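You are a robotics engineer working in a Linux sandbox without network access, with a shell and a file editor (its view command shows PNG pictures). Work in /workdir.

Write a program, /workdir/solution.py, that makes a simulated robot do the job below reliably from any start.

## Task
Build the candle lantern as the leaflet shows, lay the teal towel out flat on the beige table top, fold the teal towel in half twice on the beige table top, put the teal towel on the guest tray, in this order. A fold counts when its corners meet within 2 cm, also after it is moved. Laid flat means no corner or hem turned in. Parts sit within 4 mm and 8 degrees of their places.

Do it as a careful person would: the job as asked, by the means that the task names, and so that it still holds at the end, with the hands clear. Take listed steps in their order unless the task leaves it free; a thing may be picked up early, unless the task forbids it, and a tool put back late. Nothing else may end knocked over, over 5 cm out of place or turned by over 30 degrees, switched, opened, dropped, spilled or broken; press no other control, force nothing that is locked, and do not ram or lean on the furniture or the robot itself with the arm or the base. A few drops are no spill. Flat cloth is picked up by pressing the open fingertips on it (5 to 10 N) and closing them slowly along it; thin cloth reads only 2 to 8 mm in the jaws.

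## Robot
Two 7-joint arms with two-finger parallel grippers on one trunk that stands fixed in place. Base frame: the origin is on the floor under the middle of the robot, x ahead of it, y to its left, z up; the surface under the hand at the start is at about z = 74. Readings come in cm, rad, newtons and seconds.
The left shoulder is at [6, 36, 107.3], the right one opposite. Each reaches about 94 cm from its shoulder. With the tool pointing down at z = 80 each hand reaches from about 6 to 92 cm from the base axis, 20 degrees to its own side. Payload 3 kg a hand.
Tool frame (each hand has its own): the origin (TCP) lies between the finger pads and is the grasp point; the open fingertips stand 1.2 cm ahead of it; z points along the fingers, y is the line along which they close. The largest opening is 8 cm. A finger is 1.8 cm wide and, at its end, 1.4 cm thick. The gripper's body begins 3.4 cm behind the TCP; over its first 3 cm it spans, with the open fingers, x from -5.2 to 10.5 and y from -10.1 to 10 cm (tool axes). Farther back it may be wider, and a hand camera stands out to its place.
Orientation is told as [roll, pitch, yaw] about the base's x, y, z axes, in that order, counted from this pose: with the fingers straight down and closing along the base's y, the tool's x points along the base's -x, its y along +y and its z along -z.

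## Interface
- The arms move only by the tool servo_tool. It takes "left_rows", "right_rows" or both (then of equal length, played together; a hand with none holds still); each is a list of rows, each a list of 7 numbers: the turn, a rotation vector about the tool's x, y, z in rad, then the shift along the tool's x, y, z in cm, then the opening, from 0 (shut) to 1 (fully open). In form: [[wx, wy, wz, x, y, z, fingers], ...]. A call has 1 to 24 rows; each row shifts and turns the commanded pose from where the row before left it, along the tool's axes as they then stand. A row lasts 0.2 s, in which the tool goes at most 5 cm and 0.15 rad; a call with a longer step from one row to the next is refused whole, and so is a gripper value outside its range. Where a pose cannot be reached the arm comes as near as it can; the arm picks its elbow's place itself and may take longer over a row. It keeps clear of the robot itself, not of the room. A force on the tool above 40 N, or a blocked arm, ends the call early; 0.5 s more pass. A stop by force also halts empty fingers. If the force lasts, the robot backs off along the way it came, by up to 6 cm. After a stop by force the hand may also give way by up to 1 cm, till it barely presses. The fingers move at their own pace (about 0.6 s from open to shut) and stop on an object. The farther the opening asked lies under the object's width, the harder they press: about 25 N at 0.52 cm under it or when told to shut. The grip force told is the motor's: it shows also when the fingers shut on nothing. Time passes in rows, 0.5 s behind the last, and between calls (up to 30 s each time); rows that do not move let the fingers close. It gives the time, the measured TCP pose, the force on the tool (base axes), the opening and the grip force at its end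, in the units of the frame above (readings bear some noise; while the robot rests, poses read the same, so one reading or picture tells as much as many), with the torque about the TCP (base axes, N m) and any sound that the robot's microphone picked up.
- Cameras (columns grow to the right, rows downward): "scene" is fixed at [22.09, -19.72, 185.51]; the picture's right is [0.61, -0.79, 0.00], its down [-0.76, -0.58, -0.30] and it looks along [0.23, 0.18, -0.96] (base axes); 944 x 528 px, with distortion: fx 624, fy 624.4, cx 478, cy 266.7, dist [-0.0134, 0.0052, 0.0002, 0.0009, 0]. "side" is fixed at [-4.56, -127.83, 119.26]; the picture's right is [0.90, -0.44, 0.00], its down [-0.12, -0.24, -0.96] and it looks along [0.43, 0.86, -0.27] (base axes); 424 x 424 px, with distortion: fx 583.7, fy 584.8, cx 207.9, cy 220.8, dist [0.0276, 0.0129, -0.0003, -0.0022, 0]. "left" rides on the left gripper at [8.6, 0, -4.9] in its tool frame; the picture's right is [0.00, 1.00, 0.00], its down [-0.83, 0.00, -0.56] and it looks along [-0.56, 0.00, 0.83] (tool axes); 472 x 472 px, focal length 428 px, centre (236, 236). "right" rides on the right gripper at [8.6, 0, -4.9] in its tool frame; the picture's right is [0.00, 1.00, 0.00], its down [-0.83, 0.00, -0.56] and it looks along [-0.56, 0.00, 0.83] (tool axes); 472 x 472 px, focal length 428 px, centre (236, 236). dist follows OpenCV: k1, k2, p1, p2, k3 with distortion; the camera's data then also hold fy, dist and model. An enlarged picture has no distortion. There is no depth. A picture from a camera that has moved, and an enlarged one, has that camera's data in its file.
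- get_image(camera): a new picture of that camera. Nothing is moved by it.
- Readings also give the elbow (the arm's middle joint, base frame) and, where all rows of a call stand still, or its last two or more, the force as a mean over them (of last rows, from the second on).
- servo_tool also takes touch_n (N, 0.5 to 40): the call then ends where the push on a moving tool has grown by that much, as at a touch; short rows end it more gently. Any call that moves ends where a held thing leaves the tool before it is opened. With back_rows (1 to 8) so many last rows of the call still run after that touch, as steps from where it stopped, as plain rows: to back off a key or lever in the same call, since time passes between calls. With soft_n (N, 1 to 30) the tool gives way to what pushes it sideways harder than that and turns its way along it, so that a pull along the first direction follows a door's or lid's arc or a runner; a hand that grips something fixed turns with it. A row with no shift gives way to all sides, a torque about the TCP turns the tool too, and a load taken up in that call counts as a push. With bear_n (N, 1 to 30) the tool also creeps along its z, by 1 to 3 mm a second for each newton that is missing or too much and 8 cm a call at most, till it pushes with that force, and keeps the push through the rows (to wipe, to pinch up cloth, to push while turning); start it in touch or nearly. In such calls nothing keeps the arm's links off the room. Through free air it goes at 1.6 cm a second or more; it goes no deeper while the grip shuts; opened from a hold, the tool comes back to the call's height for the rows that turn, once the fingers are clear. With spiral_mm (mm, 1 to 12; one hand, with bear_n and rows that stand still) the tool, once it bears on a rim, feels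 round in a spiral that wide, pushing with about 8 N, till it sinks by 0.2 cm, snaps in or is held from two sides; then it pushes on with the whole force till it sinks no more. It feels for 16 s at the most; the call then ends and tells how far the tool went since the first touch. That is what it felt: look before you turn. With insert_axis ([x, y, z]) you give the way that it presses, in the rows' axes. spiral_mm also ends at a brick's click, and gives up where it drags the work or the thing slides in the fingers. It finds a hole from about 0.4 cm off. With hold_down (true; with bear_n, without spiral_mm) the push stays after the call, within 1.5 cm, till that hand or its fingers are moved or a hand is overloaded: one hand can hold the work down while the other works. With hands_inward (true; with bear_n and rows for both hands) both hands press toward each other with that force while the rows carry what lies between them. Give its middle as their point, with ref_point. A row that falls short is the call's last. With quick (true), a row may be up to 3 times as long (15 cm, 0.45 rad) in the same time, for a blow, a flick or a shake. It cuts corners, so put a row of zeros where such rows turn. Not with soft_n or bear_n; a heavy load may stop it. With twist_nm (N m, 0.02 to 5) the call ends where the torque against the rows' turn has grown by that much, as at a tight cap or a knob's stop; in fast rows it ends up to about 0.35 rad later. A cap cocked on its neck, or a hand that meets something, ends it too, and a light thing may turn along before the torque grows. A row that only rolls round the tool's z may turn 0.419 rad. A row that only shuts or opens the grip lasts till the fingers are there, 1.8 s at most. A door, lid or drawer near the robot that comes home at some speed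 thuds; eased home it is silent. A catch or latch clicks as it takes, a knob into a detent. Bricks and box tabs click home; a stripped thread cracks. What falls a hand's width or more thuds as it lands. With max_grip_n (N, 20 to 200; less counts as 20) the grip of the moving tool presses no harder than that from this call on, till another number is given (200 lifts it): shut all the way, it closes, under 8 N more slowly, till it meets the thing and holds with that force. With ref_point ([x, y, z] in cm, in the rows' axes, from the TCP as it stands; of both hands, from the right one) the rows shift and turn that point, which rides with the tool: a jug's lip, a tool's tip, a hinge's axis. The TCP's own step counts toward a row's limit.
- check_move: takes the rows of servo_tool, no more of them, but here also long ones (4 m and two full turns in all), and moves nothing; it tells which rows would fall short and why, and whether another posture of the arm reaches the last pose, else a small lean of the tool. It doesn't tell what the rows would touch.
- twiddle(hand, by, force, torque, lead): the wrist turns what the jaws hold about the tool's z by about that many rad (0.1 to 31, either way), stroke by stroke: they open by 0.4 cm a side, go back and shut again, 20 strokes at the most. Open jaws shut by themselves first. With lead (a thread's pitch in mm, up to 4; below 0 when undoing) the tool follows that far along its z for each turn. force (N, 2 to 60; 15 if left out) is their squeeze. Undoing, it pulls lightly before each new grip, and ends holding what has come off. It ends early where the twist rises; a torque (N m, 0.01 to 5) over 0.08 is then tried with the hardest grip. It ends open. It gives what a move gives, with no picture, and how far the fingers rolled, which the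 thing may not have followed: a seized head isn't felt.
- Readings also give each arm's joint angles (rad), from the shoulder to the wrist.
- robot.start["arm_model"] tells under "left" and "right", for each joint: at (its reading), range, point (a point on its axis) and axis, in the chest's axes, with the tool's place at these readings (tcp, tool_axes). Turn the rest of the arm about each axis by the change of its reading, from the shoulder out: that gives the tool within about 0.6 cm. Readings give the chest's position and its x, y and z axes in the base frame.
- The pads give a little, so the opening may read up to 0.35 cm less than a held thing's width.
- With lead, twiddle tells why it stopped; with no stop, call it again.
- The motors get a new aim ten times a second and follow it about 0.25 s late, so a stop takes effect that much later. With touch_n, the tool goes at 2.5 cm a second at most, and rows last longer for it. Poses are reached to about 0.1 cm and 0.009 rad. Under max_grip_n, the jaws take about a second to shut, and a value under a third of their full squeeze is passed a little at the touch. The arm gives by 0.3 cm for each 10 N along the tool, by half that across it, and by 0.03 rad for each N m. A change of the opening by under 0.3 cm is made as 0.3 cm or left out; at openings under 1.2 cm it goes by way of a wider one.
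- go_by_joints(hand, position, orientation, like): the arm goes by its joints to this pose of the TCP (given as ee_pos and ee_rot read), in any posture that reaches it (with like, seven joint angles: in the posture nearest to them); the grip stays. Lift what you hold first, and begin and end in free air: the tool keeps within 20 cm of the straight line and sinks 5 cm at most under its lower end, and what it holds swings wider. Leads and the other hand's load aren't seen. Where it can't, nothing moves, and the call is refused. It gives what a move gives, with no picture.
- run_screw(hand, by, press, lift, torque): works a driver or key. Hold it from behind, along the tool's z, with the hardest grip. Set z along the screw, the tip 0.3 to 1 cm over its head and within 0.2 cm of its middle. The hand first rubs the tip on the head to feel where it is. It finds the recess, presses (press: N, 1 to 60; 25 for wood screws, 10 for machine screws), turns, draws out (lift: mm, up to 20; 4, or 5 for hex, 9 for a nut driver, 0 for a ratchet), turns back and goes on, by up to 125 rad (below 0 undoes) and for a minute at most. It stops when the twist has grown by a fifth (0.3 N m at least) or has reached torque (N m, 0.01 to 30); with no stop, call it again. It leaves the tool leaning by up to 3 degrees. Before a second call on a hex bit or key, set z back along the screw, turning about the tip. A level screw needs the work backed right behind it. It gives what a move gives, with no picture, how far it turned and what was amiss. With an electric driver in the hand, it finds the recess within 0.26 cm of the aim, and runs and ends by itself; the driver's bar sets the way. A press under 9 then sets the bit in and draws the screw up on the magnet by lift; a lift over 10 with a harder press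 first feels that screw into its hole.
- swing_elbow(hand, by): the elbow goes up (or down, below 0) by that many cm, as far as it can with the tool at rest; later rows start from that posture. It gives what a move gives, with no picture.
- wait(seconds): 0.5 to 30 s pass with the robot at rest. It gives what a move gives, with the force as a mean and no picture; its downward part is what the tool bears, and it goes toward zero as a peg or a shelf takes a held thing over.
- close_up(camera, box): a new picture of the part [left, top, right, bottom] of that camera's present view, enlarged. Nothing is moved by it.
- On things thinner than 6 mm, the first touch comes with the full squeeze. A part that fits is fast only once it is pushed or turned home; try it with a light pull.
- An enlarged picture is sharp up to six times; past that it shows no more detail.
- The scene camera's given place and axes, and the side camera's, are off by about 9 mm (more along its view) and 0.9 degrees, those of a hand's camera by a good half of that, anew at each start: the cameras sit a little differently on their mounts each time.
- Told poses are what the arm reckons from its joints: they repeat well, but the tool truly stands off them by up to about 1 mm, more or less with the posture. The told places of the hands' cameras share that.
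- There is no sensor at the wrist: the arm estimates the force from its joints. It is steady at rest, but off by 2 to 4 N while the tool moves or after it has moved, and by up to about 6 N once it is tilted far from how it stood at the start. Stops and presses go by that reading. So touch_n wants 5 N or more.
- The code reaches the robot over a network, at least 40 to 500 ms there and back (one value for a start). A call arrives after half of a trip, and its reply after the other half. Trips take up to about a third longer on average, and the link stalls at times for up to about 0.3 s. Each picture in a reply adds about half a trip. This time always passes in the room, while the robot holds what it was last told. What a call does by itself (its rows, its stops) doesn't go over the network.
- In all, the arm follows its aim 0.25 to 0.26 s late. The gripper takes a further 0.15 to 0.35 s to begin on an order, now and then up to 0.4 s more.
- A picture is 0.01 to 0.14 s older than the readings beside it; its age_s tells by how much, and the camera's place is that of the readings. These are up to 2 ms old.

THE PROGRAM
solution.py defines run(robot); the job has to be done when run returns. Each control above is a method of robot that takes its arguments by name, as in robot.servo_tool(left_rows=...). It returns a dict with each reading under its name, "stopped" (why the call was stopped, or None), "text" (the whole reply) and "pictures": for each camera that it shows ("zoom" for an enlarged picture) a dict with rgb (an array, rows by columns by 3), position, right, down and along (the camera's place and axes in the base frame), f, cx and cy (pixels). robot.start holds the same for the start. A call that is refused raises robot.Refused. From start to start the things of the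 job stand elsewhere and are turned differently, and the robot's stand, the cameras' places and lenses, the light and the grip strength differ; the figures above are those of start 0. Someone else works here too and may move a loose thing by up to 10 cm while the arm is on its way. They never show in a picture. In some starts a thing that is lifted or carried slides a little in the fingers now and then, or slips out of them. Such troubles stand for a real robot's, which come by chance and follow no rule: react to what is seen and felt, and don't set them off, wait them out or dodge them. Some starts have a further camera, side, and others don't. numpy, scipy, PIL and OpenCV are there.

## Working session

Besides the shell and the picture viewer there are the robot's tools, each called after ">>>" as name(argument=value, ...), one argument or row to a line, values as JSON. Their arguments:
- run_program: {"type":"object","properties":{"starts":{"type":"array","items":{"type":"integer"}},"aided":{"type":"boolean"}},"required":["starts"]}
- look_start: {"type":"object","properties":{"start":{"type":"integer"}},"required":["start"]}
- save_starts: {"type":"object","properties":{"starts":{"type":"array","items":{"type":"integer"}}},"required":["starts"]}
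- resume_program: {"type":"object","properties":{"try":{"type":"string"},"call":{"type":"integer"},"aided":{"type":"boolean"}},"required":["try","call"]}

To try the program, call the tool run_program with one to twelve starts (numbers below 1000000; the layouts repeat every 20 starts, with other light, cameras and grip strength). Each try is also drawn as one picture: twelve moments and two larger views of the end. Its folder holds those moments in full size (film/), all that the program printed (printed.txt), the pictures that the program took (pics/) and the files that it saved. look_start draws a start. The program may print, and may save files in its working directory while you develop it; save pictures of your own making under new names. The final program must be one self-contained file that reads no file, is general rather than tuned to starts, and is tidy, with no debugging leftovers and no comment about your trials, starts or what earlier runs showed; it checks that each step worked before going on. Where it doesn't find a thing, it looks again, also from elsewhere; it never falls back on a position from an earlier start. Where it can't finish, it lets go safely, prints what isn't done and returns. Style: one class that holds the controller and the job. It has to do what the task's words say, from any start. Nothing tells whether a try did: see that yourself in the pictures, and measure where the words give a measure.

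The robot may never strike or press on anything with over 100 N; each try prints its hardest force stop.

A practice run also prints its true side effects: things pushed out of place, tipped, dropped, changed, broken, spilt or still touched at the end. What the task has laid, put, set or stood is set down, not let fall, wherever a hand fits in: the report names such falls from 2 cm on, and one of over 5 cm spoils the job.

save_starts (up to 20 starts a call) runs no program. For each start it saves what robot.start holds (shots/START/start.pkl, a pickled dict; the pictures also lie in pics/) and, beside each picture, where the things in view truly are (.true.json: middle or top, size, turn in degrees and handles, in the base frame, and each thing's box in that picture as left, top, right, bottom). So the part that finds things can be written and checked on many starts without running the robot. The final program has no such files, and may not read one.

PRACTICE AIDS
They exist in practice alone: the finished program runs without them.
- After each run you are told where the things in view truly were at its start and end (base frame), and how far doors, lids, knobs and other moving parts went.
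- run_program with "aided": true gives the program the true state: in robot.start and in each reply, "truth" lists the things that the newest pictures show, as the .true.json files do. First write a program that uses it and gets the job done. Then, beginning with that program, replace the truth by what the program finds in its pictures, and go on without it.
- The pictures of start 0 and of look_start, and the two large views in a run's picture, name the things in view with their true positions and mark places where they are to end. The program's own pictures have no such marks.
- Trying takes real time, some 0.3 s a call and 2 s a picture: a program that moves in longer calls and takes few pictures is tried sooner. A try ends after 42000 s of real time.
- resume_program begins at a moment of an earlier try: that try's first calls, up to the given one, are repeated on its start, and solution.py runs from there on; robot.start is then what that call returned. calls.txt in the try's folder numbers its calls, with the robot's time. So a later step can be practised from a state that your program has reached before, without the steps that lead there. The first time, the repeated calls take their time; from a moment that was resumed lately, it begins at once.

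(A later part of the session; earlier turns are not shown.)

>>> run_program(
  starts=[561,563,564,565,567,568,571,572,574,576,577,579],
  aided=false,
)

```text
start 561: the program ran to its end; ended at 661 s after 315 calls; force stops 0; side effects: none; picture: runs/063_start561/film.png
truly, at the start (base frame, cm): brass candle cup middle [36.4, 31.9, 75.1], turned 126.0 degrees; votive candle middle [48.8, 30.5, 76.7], turned -69.0 degrees; amber glass chimney middle [63.9, 37.5, 78.2], turned 77.0 degrees; teal towel middle [49.1, -7.9, 76.0], its own corners [[45.3, -1.7, 74.3], [59.5, 0.4, 74.8], [49.2, -21.9, 74.3], [38.0, -3.1, 75.2]], 29% lying open; beige table top top [63.4, -9.0, 74.0], turned -90.0 degrees; guest tray top [46.9, -43.5, 74.6], turned -90.0 degrees; leaflet middle [81.0, 9.8, 87.3], turned -75.0 degrees; guest tray middle [50.4, -43.5, 75.1], turned -90.0 degrees
truly, at the end (base frame, cm): brass candle cup middle [63.8, -43.6, 75.7], turned 113.0 degrees; votive candle middle [63.9, -43.7, 77.7], turned -66.0 degrees; amber glass chimney middle [64.0, -43.7, 79.2], turned 88.0 degrees; teal towel middle [46.9, -42.6, 75.9], its own corners [[57.7, -35.3, 75.9], [58.0, -36.2, 75.4], [57.5, -36.4, 74.9], [57.5, -36.7, 76.6]], 25% lying open; beige table top top [63.4, -9.0, 74.0], turned -90.0 degrees; guest tray top [46.9, -43.5, 74.6], turned -90.0 degrees; guest tray middle [50.4, -43.5, 75.1], turned -90.0 degrees
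Setback: the cup is no longer where it was
The cup stands in its seat.
The candle stands in its seat.
The chimney stands in its seat.
The towel lies flat, 44.8 by 30.2 cm.
The folded towel's corners meet within 1.4 cm.
The folded towel's corners meet within 1.7 cm.
Done: the lantern is built and the folded towel lies on the tray.

start 563: the program ran to its end; ended at 439 s after 299 calls; force stops 0; side effects: none; picture: runs/063_start563/film.png
truly, at the start (base frame, cm): brass candle cup middle [50.6, 40.7, 75.1], turned 177.0 degrees; votive candle middle [66.5, 25.8, 76.7], turned 173.0 degrees; amber glass chimney middle [48.2, 25.6, 78.2], turned -119.0 degrees; teal towel middle [63.6, -11.4, 76.0], its own corners [[57.9, -7.9, 74.3], [67.7, 1.0, 74.7], [70.7, -23.5, 74.3], [51.0, -14.4, 74.6]], 28% lying open; beige table top top [73.4, -9.0, 74.0], turned -90.0 degrees; guest tray top [56.9, -43.5, 74.6], turned -90.0 degrees; guest tray middle [60.4, -43.5, 75.1], turned -90.0 degrees; leaflet middle [85.2, 2.9, 87.3], turned -91.0 degrees
truly, at the end (base frame, cm): brass candle cup middle [50.6, 40.7, 75.1], turned 177.0 degrees; votive candle middle [66.0, 18.7, 76.7], turned 169.0 degrees; amber glass chimney middle [48.2, 25.6, 78.2], turned -119.0 degrees; teal towel middle [63.6, -11.4, 76.0], its own corners [[57.9, -7.9, 74.3], [67.7, 1.0, 74.7], [70.7, -23.5, 74.3], [51.0, -14.4, 74.6]], 28% lying open; beige table top top [73.4, -9.0, 74.0], turned -90.0 degrees; guest tray top [56.9, -43.5, 74.6], turned -90.0 degrees; guest tray middle [60.4, -43.5, 75.1], turned -90.0 degrees
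Setback: the cup is no longer where it was
Setback: the cup was not found
Setback: the cup was not found
Setback: the cup was not found
Setback: the cup was not found
Setback: the cup was not found
Setback: the cup was not found
Setback: the cup was not found
Not done: the lantern and the towel (the cup could not be put in its place).

start 564: the program ran to its end; ended at 920 s after 376 calls; force stops 0; side effects: none; picture: runs/063_start564/film.png
truly, at the start (base frame, cm): brass candle cup middle [37.7, 37.5, 75.1], turned -103.0 degrees; votive candle middle [43.4, 45.9, 76.7], turned -49.0 degrees; amber glass chimney middle [55.9, 36.2, 78.2], turned 3.0 degrees; teal towel middle [41.7, 2.3, 76.0], its own corners [[37.0, 6.9, 74.3], [49.7, 12.5, 74.7], [45.3, -13.3, 74.3], [30.0, 3.9, 74.8]], 29% lying open; beige table top top [58.4, 1.0, 74.0], turned -90.0 degrees; guest tray top [41.9, -33.5, 74.6], turned -90.0 degrees; guest tray middle [45.4, -33.5, 75.1], turned -90.0 degrees; leaflet middle [76.2, 13.8, 87.3], turned -96.0 degrees
truly, at the end (base frame, cm): brass candle cup middle [58.7, -33.4, 75.7], turned -149.0 degrees; votive candle middle [58.7, -33.3, 77.7], turned -47.0 degrees; amber glass chimney middle [58.8, -33.3, 79.2], turned 4.0 degrees; teal towel middle [40.8, -33.6, 76.0], its own corners [[51.0, -25.8, 75.6], [51.2, -25.8, 76.2], [51.1, -26.9, 76.9], [50.5, -25.9, 75.0]], 25% lying open; beige table top top [58.4, 1.0, 74.0], turned -90.0 degrees; guest tray top [41.6, -33.5, 74.6], turned -90.0 degrees; guest tray middle [45.2, -33.5, 75.1], turned -90.0 degrees
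The cup stands in its seat.
The candle stands in its seat.
The chimney stands in its seat.
Setback: stopped in row 6 (right hand): the held thing left the tool; the commanded pose is now the measured one
The towel lies flat, 44.6 by 30.4 cm.
Setback: the first fold is askew
The towel lies flat, 44.7 by 30.3 cm.
The folded towel's corners meet within 1.7 cm.
The folded towel's corners meet within 1.5 cm.
Done: the lantern is built and the folded towel lies on the tray.

start 565: the program ran to its end; ended at 2435 s after 961 calls; force stops 0; side effects: none; picture: runs/063_start565/film.png
truly, at the start (base frame, cm): brass candle cup middle [53.2, 52.3, 75.1], turned 73.0 degrees; votive candle middle [55.9, 35.4, 76.7], turned -8.0 degrees; amber glass chimney middle [45.7, 32.8, 78.2], turned -49.0 degrees; teal towel middle [61.1, -0.5, 75.9], its own corners [[54.0, 1.8, 74.3], [62.8, 13.3, 75.3], [72.0, -10.6, 74.3], [52.0, -15.5, 74.3]], 33% lying open; beige table top top [73.4, -4.0, 74.0], turned -90.0 degrees; guest tray top [56.9, -38.5, 74.6], turned -90.0 degrees; guest tray middle [60.4, -38.5, 75.1], turned -90.0 degrees; leaflet middle [89.9, -3.2, 87.3], turned -93.0 degrees
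truly, at the end (base frame, cm): brass candle cup middle [74.1, -38.6, 75.7], turned -15.0 degrees; votive candle middle [74.0, -38.6, 77.7], turned 114.0 degrees; amber glass chimney middle [74.1, -38.6, 79.2], turned -48.0 degrees; teal towel middle [54.1, 2.0, 74.4], its own corners [[39.5, -19.7, 75.3], [63.4, -16.2, 74.2], [68.3, 24.2, 74.3], [39.2, 23.8, 75.2]], 95% lying open; beige table top top [73.4, -4.0, 74.0], turned -90.0 degrees; guest tray top [57.0, -38.5, 74.6], turned -90.0 degrees; guest tray middle [60.5, -38.5, 75.1], turned -90.0 degrees
The cup stands in its seat.
Setback: the candle is no longer where it was
Setback: stopped in row 9 (left hand): the held thing left the tool; the commanded pose is now the measured one
Setback: the candle is no longer where it was
Setback: stopped in row 5 (right hand): the held thing left the tool; the commanded pose is now the measured one
Setback: the candle is no longer where it was
Setback: the candle was not found
The candle stands in its seat.
The chimney stands in its seat.
Setback: the towel's hanging end was not found
Not done: the towel (the towel could not be laid flat).

start 567: the program ran to its end; ended at 671 s after 316 calls; force stops 0; side effects: none; picture: runs/063_start567/film.png
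truly, at the start (base frame, cm): brass candle cup middle [59.7, 17.0, 75.1], turned -93.0 degrees; votive candle middle [41.6, 44.1, 76.7], turned 171.0 degrees; amber glass chimney middle [46.7, 36.1, 78.2], turned 180.0 degrees; teal towel middle [53.8, -9.6, 75.9], its own corners [[49.5, -3.7, 74.3], [62.4, 0.8, 76.3], [55.7, -24.0, 74.3], [37.8, -14.4, 74.3]], 31% lying open; beige table top top [68.4, -4.0, 74.0], turned -90.0 degrees; guest tray top [51.9, -38.5, 74.6], turned -90.0 degrees; guest tray middle [55.4, -38.5, 75.1], turned -90.0 degrees; leaflet middle [87.8, -5.0, 87.3], turned -91.0 degrees
truly, at the end (base frame, cm): brass candle cup middle [68.9, -38.4, 75.7], turned -96.0 degrees; votive candle middle [69.0, -38.4, 77.7], turned -149.0 degrees; amber glass chimney middle [69.0, -38.5, 79.2], turned 180.0 degrees; teal towel middle [51.0, -38.3, 76.0], its own corners [[60.4, -29.6, 76.2], [60.7, -30.1, 75.5], [60.1, -30.2, 74.9], [60.1, -30.3, 76.8]], 25% lying open; beige table top top [68.4, -4.0, 74.0], turned -90.0 degrees; guest tray top [51.9, -38.5, 74.6], turned -90.0 degrees; guest tray middle [55.4, -38.5, 75.1], turned -90.0 degrees
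The cup stands in its seat.
Setback: the candle is no longer where it was
The candle stands in its seat.
The chimney stands in its seat.
Setback: stopped in row 8 (right hand): the held thing left the tool; the commanded pose is now the measured one
The towel lies flat, 45.0 by 30.2 cm.
The folded towel's corners meet within 1.3 cm.
The folded towel's corners meet within 1.1 cm.
Done: the lantern is built and the folded towel lies on the tray.

start 568: the program ran to its end; ended at 1015 s after 424 calls; force stops 0; side effects: none; picture: runs/063_start568/film.png
truly, at the start (base frame, cm): brass candle cup middle [31.5, 19.7, 75.1], turned 111.0 degrees; votive candle middle [56.5, 39.4, 76.7], turned -72.0 degrees; amber glass chimney middle [45.5, 51.8, 78.2], turned -46.0 degrees; teal towel middle [45.7, 2.8, 75.9], its own corners [[39.6, 6.0, 74.3], [48.4, 15.5, 74.8], [53.3, -9.6, 74.3], [33.1, -0.5, 75.0]], 29% lying open; beige table top top [58.4, 1.0, 74.0], turned -90.0 degrees; guest tray top [41.9, -33.5, 74.6], turned -90.0 degrees; guest tray middle [45.4, -33.5, 75.1], turned -90.0 degrees; leaflet middle [77.2, 6.5, 87.3], turned -101.0 degrees
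truly, at the end (base frame, cm): brass candle cup middle [59.0, -33.7, 75.7], turned 105.0 degrees; votive candle middle [59.1, -33.8, 77.7], turned -73.0 degrees; amber glass chimney middle [59.0, -33.8, 79.2], turned -45.0 degrees; teal towel middle [42.1, -34.0, 76.0], its own corners [[52.7, -26.0, 76.1], [52.3, -26.4, 75.5], [51.8, -26.7, 74.9], [52.0, -26.6, 76.8]], 26% lying open; beige table top top [58.4, 1.0, 74.0], turned -90.0 degrees; guest tray top [42.0, -33.6, 74.6], turned -90.0 degrees; guest tray middle [45.6, -33.6, 75.1], turned -90.0 degrees
Setback: the cup does not go into its seat
The cup stands in its seat.
Setback: stopped in row 6 (right hand): the held thing left the tool; the commanded pose is now the measured one
The candle stands in its seat.
The chimney stands in its seat.
The towel lies flat, 44.7 by 30.4 cm.
The folded towel's corners meet within 1.0 cm.
The folded towel's corners meet within 1.2 cm.
Done: the lantern is built and the folded towel lies on the tray.

start 571: the program ran to its end; ended at 711 s after 319 calls; force stops 0; side effects: none; picture: runs/063_start571/film.png
truly, at the start (base frame, cm): brass candle cup middle [45.1, 34.3, 75.1], turned 75.0 degrees; votive candle middle [57.8, 26.4, 76.7], turned -149.0 degrees; amber glass chimney middle [74.9, 35.8, 78.2], turned -176.0 degrees; teal towel middle [54.7, 2.2, 76.1], its own corners [[48.8, 5.8, 74.3], [58.1, 14.7, 74.6], [61.9, -9.6, 74.3], [43.1, 1.2, 74.8]], 28% lying open; beige table top top [68.4, 1.0, 74.0], turned -90.0 degrees; guest tray top [51.9, -33.5, 74.6], turned -90.0 degrees; guest tray middle [55.4, -33.5, 75.1], turned -90.0 degrees
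truly, at the end (base frame, cm): brass candle cup middle [69.3, -33.5, 75.7], turned 74.0 degrees; votive candle middle [69.2, -33.4, 77.7], turned -149.0 degrees; amber glass chimney middle [69.1, -33.4, 79.2], turned -165.0 degrees; teal towel middle [52.0, -32.7, 75.9], its own corners [[62.8, -25.4, 76.2], [62.9, -26.4, 75.5], [62.4, -26.3, 74.9], [62.2, -25.7, 76.8]], 26% lying open; beige table top top [68.4, 1.0, 74.0], turned -90.0 degrees; guest tray top [52.2, -33.2, 74.6], turned -91.0 degrees; guest tray middle [55.7, -33.2, 75.1], turned -91.0 degrees
The cup stands in its seat.
The candle stands in its seat.
The chimney stands in its seat.
The towel lies flat, 44.8 by 30.2 cm.
The folded towel's corners meet within 1.2 cm.
The folded towel's corners meet within 0.9 cm.
Done: the lantern is built and the folded towel lies on the tray.

start 572: the program ran to its end; ended at 728 s after 346 calls; force stops 0; side effects: none; picture: runs/063_start572/film.png
truly, at the start (base frame, cm): brass candle cup middle [50.3, 28.3, 75.1], turned -128.0 degrees; votive candle middle [53.5, 47.1, 76.7], turned 121.0 degrees; amber glass chimney middle [62.3, 39.9, 78.2], turned 136.0 degrees; teal towel middle [60.5, -1.6, 76.0], its own corners [[54.4, 1.8, 74.3], [64.3, 10.9, 74.8], [69.2, -14.7, 74.3], [48.2, -5.3, 74.6]], 30% lying open; beige table top top [68.4, -4.0, 74.0], turned -90.0 degrees; guest tray top [51.9, -38.5, 74.6], turned -90.0 degrees; guest tray middle [55.4, -38.5, 75.1], turned -90.0 degrees; leaflet middle [86.6, -6.3, 87.3], turned -84.0 degrees
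truly, at the end (base frame, cm): brass candle cup middle [69.0, -38.6, 75.7], turned -128.0 degrees; votive candle middle [69.1, -38.6, 77.7], turned 143.0 degrees; amber glass chimney middle [69.0, -38.7, 79.2], turned 135.0 degrees; teal towel middle [51.0, -37.7, 75.9], its own corners [[60.7, -29.4, 75.5], [60.5, -28.7, 76.1], [60.7, -29.8, 76.7], [60.3, -29.7, 74.9]], 26% lying open; beige table top top [68.4, -4.0, 74.0], turned -90.0 degrees; guest tray top [51.9, -38.5, 74.6], turned -90.0 degrees; guest tray middle [55.4, -38.5, 75.1], turned -90.0 degrees
The cup stands in its seat.
The candle stands in its seat.
The chimney stands in its seat.
The towel lies flat, 44.8 by 30.3 cm.
The folded towel's corners meet within 1.0 cm.
The folded towel's corners meet within 1.6 cm.
Done: the lantern is built and the folded towel lies on the tray.

start 574: the program ran to its end; ended at 816 s after 374 calls; force stops 0; side effects: none; picture: runs/063_start574/film.png
truly, at the start (base frame, cm): brass candle cup middle [54.2, 28.6, 75.1], turned -85.0 degrees; votive candle middle [71.6, 33.5, 76.7], turned 105.0 degrees; amber glass chimney middle [69.9, 23.5, 78.2], turned -22.0 degrees; teal towel middle [70.1, -18.7, 76.0], its own corners [[66.2, -13.2, 74.3], [80.2, -9.8, 75.0], [71.9, -34.5, 74.3], [56.8, -17.1, 77.0]], 30% lying open; beige table top top [78.4, -14.0, 74.0], turned -90.0 degrees; guest tray top [61.9, -48.5, 74.6], turned -90.0 degrees; guest tray middle [65.4, -48.5, 75.1], turned -90.0 degrees
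truly, at the end (base frame, cm): brass candle cup middle [79.0, -48.4, 75.7], turned -85.0 degrees; votive candle middle [79.0, -48.3, 77.7], turned -163.0 degrees; amber glass chimney middle [79.0, -48.2, 79.2], turned -21.0 degrees; teal towel middle [61.3, -47.3, 75.9], its own corners [[71.4, -39.2, 76.2], [72.3, -41.2, 75.5], [71.9, -40.9, 74.9], [71.3, -39.9, 76.9]], 26% lying open; beige table top top [78.4, -14.0, 74.0], turned -90.0 degrees; guest tray top [61.9, -48.5, 74.6], turned -90.0 degrees
The cup stands in its seat.
The candle stands in its seat.
The chimney stands in its seat.
The towel lies flat, 44.9 by 30.0 cm.
The folded towel's corners meet within 1.6 cm.
The folded towel's corners meet within 1.1 cm.
Done: the lantern is built and the folded towel lies on the tray.

start 576: the program ran to its end; ended at 1942 s after 734 calls; force stops 0; side effects: none; picture: runs/063_start576/film.png
truly, at the start (base frame, cm): brass candle cup middle [41.3, 46.2, 75.1], turned 93.0 degrees; votive candle middle [58.3, 35.6, 76.7], turned -162.0 degrees; amber glass chimney middle [39.0, 28.6, 78.2], turned -161.0 degrees; teal towel middle [64.4, -5.8, 76.1], its own corners [[58.0, -3.8, 74.3], [65.6, 7.1, 75.2], [75.4, -17.2, 74.3], [53.6, -10.0, 75.3]], 28% lying open; beige table top top [68.4, -4.0, 74.0], turned -90.0 degrees; guest tray top [51.9, -38.5, 74.6], turned -90.0 degrees; guest tray middle [55.4, -38.5, 75.1], turned -90.0 degrees; leaflet middle [87.6, 14.5, 87.3], turned -84.0 degrees
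truly, at the end (base frame, cm): brass candle cup middle [68.7, -38.7, 75.7], turned 103.0 degrees; votive candle middle [68.7, -38.8, 77.7], turned -161.0 degrees; amber glass chimney middle [68.8, -38.8, 79.2], turned -163.0 degrees; teal towel middle [51.3, -38.6, 75.9], its own corners [[61.8, -32.0, 75.4], [61.5, -30.5, 75.9], [61.5, -31.6, 76.6], [61.4, -31.8, 74.9]], 26% lying open; beige table top top [68.4, -4.0, 74.0], turned -90.0 degrees; guest tray top [51.8, -38.6, 74.6], turned -90.0 degrees; guest tray middle [55.3, -38.6, 75.1], turned -90.0 degrees
The cup stands in its seat.
The candle stands in its seat.
The chimney stands in its seat.
Setback: the towel lies out of reach
The towel lies flat, 45.0 by 30.4 cm.
The folded towel's corners meet within 1.6 cm.
Setback: the folded towel measures 24.7 by 15.8 cm
Setback: the towel's hanging end was not found
Setback: the towel's hanging end was not found
The towel lies flat, 44.6 by 30.4 cm.
Setback: the first fold is askew
The towel lies flat, 44.8 by 30.4 cm.
The folded towel's corners meet within 1.5 cm.
The folded towel's corners meet within 1.3 cm.
Done: the lantern is built and the folded towel lies on the tray.

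start 577: the program ran to its end; ended at 1280 s after 562 calls; force stops 0; side effects: none; picture: runs/063_start577/film.png
truly, at the start (base frame, cm): brass candle cup middle [71.8, 50.3, 75.1], turned -157.0 degrees; votive candle middle [49.8, 44.0, 76.7], turned 103.0 degrees; amber glass chimney middle [73.6, 34.1, 78.2], turned 46.0 degrees; teal towel middle [58.8, 0.0, 75.9], its own corners [[55.2, 6.3, 74.3], [69.2, 8.4, 75.6], [58.8, -14.2, 74.3], [43.2, -1.9, 74.3]], 31% lying open; beige table top top [68.4, 1.0, 74.0], turned -90.0 degrees; guest tray top [51.9, -33.5, 74.6], turned -90.0 degrees; guest tray middle [55.4, -33.5, 75.1], turned -90.0 degrees; leaflet middle [86.6, 5.4, 87.3], turned -75.0 degrees
truly, at the end (base frame, cm): brass candle cup middle [68.9, -33.8, 75.7], turned -160.0 degrees; votive candle middle [69.0, -33.9, 77.7], turned 110.0 degrees; amber glass chimney middle [69.0, -34.0, 79.2], turned 79.0 degrees; teal towel middle [51.7, -33.7, 75.9], its own corners [[62.4, -27.8, 76.9], [62.2, -27.6, 74.9], [62.7, -27.1, 75.5], [62.9, -26.8, 76.6]], 26% lying open; beige table top top [68.4, 1.0, 74.0], turned -90.0 degrees; guest tray top [51.8, -33.6, 74.6], turned -90.0 degrees; guest tray middle [55.4, -33.7, 75.1], turned -90.0 degrees
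The cup stands in its seat.
The candle stands in its seat.
The chimney stands in its seat.
The towel lies flat, 45.2 by 30.0 cm.
Setback: the towel slipped out of the fingers
Setback: the towel's hanging end was not found
The towel lies flat, 45.0 by 30.3 cm.
The folded towel's corners meet within 1.4 cm.
The folded towel's corners meet within 1.4 cm.
Done: the lantern is built and the folded towel lies on the tray.

start 579: the program ran to its end; ended at 601 s after 296 calls; force stops 0; side effects: none; picture: runs/063_start579/film.png
truly, at the start (base frame, cm): brass candle cup middle [56.5, 21.8, 75.1], turned -158.0 degrees; votive candle middle [41.8, 36.8, 76.7], turned 57.0 degrees; amber glass chimney middle [40.5, 22.6, 78.2], turned -159.0 degrees; teal towel middle [54.9, -3.2, 76.2], its own corners [[48.2, -1.8, 74.3], [55.8, 9.7, 75.1], [65.3, -12.2, 74.3], [44.5, -7.7, 75.3]], 27% lying open; beige table top top [63.4, -9.0, 74.0], turned -90.0 degrees; guest tray top [46.9, -43.5, 74.6], turned -90.0 degrees; leaflet middle [77.7, -0.1, 87.3], turned -102.0 degrees; guest tray middle [50.4, -43.5, 75.1], turned -90.0 degrees
truly, at the end (base frame, cm): brass candle cup middle [63.9, -43.3, 75.7], turned 167.0 degrees; votive candle middle [63.8, -43.2, 77.7], turned -69.0 degrees; amber glass chimney middle [63.9, -43.3, 79.2], turned -159.0 degrees; teal towel middle [46.2, -43.8, 75.9], its own corners [[55.3, -34.7, 76.0], [56.4, -35.7, 75.6], [55.9, -36.2, 74.9], [55.3, -35.5, 77.2]], 26% lying open; beige table top top [63.4, -9.0, 74.0], turned -90.0 degrees; guest tray top [46.9, -43.4, 74.6], turned -90.0 degrees; guest tray middle [50.4, -43.4, 75.1], turned -90.0 degrees
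The cup stands in its seat.
The candle stands in its seat.
The chimney stands in its seat.
The towel lies flat, 44.8 by 30.1 cm.
The folded towel's corners meet within 1.6 cm.
The folded towel's corners meet within 1.4 cm.
Done: the lantern is built and the folded towel lies on the tray.
```

```bash
cd /workdir; ls runs | tail -15; ls runs/063_start563 runs/063_start563/pics | head -100; cat runs/063_start563/printed.txt; cat runs/063_start563/calls.txt | head -80
```

```text
060_start523
061_start523
062_start523
063_start561
063_start563
063_start564
063_start565
063_start567
063_start568
063_start571
063_start572
063_start574
063_start576
063_start577
063_start579
runs/063_start563:
calls.txt
film
film.png
pics
printed.txt
solution.py

runs/063_start563/pics:
000_left.json
000_left.png
000_right.json
000_right.png
000_scene.json
000_scene.png
000_side.json
000_side.png
003_right.json
003_right.png
004_left.json
004_left.png
007_left.json
007_left.png
009_left.json
009_left.png
012_left.json
012_left.png
014_left.json
014_left.png
017_right.json
017_right.png
019_right.json
019_right.png
022_right.json
022_right.png
024_right.json
024_right.png
027_right.json
027_right.png
029_right.json
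029_right.png
032_right.json
032_right.png
036_left.json
036_left.png
038_left.json
038_left.png
041_left.json
041_left.png
043_left.json
043_left.png
047_right.json
047_right.png
050_right.json
050_right.png
054_left.json
054_left.png
058_right.json
058_right.png
062_left.json
062_left.png
064_left.json
064_left.png
067_left.json
067_left.png
069_left.json
069_left.png
072_left.json
072_left.png
074_left.json
074_left.png
077_left.json
077_left.png
079_left.json
079_left.png
081_left.json
081_left.png
085_right.json
085_right.png
087_right.json
087_right.png
090_right.json
090_right.png
092_right.json
092_right.png
095_right.json
095_right.png
097_right.json
097_right.png
099_right.json
099_right.png
102_right.json
102_right.png
104_right.json
104_right.png
108_right.json
108_right.png
111_left.json
111_left.png
113_left.json
Setback: the cup is no longer where it was
Setback: the cup was not found
Setback: the cup was not found
Setback: the cup was not found
Setback: the cup was not found
Setback: the cup was not found
Setback: the cup was not found
Setback: the cup was not found
Not done: the lantern and the towel (the cup could not be put in its place).
1 2.1 s servo_tool
2 4.4 s servo_tool
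3 4.8 s get_image
4 5.4 s get_image
5 7.6 s servo_tool
6 8.0 s get_image
7 10.0 s servo_tool
8 10.4 s get_image
9 12.0 s servo_tool
10 12.4 s get_image
11 14.4 s servo_tool
12 14.8 s get_image
13 17.7 s servo_tool
14 18.1 s get_image
15 21.4 s servo_tool
16 21.8 s get_image
17 23.9 s servo_tool
18 24.2 s get_image
19 27.5 s servo_tool
20 27.8 s get_image
21 30.9 s servo_tool
22 31.2 s get_image
23 35.1 s servo_tool
24 35.5 s get_image
25 41.5 s servo_tool
26 41.8 s get_image
27 43.7 s servo_tool
28 46.8 s servo_tool
29 47.1 s get_image
30 50.0 s servo_tool
31 50.4 s get_image
32 52.2 s servo_tool
33 52.6 s get_image
34 55.0 s servo_tool
35 55.4 s get_image
36 61.2 s servo_tool
37 64.0 s servo_tool
38 64.4 s get_image
39 66.4 s servo_tool
40 66.8 s get_image
41 69.3 s servo_tool
42 71.9 s servo_tool
43 72.3 s get_image
44 75.9 s servo_tool
45 77.6 s servo_tool
46 78.0 s get_image
47 79.8 s servo_tool
48 82.7 s servo_tool
49 83.0 s get_image
50 85.6 s servo_tool
51 86.0 s get_image
52 88.4 s servo_tool
53 88.8 s get_image
54 91.3 s servo_tool
55 91.7 s get_image
56 93.7 s servo_tool
57 94.1 s get_image
58 96.1 s servo_tool
59 96.5 s get_image
60 99.3 s servo_tool
61 99.7 s get_image
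62 101.7 s servo_tool
63 102.1 s get_image
64 104.1 s servo_tool
65 104.5 s get_image
66 107.7 s servo_tool
67 110.5 s servo_tool
68 110.9 s get_image
69 112.7 s servo_tool
70 113.1 s get_image
71 115.1 s servo_tool
72 115.5 s get_image
73 118.8 s servo_tool
74 119.1 s get_image
75 121.5 s servo_tool
76 121.9 s get_image
77 123.5 s servo_tool
78 123.9 s get_image
79 127.1 s servo_tool
80 127.5 s get_image
```

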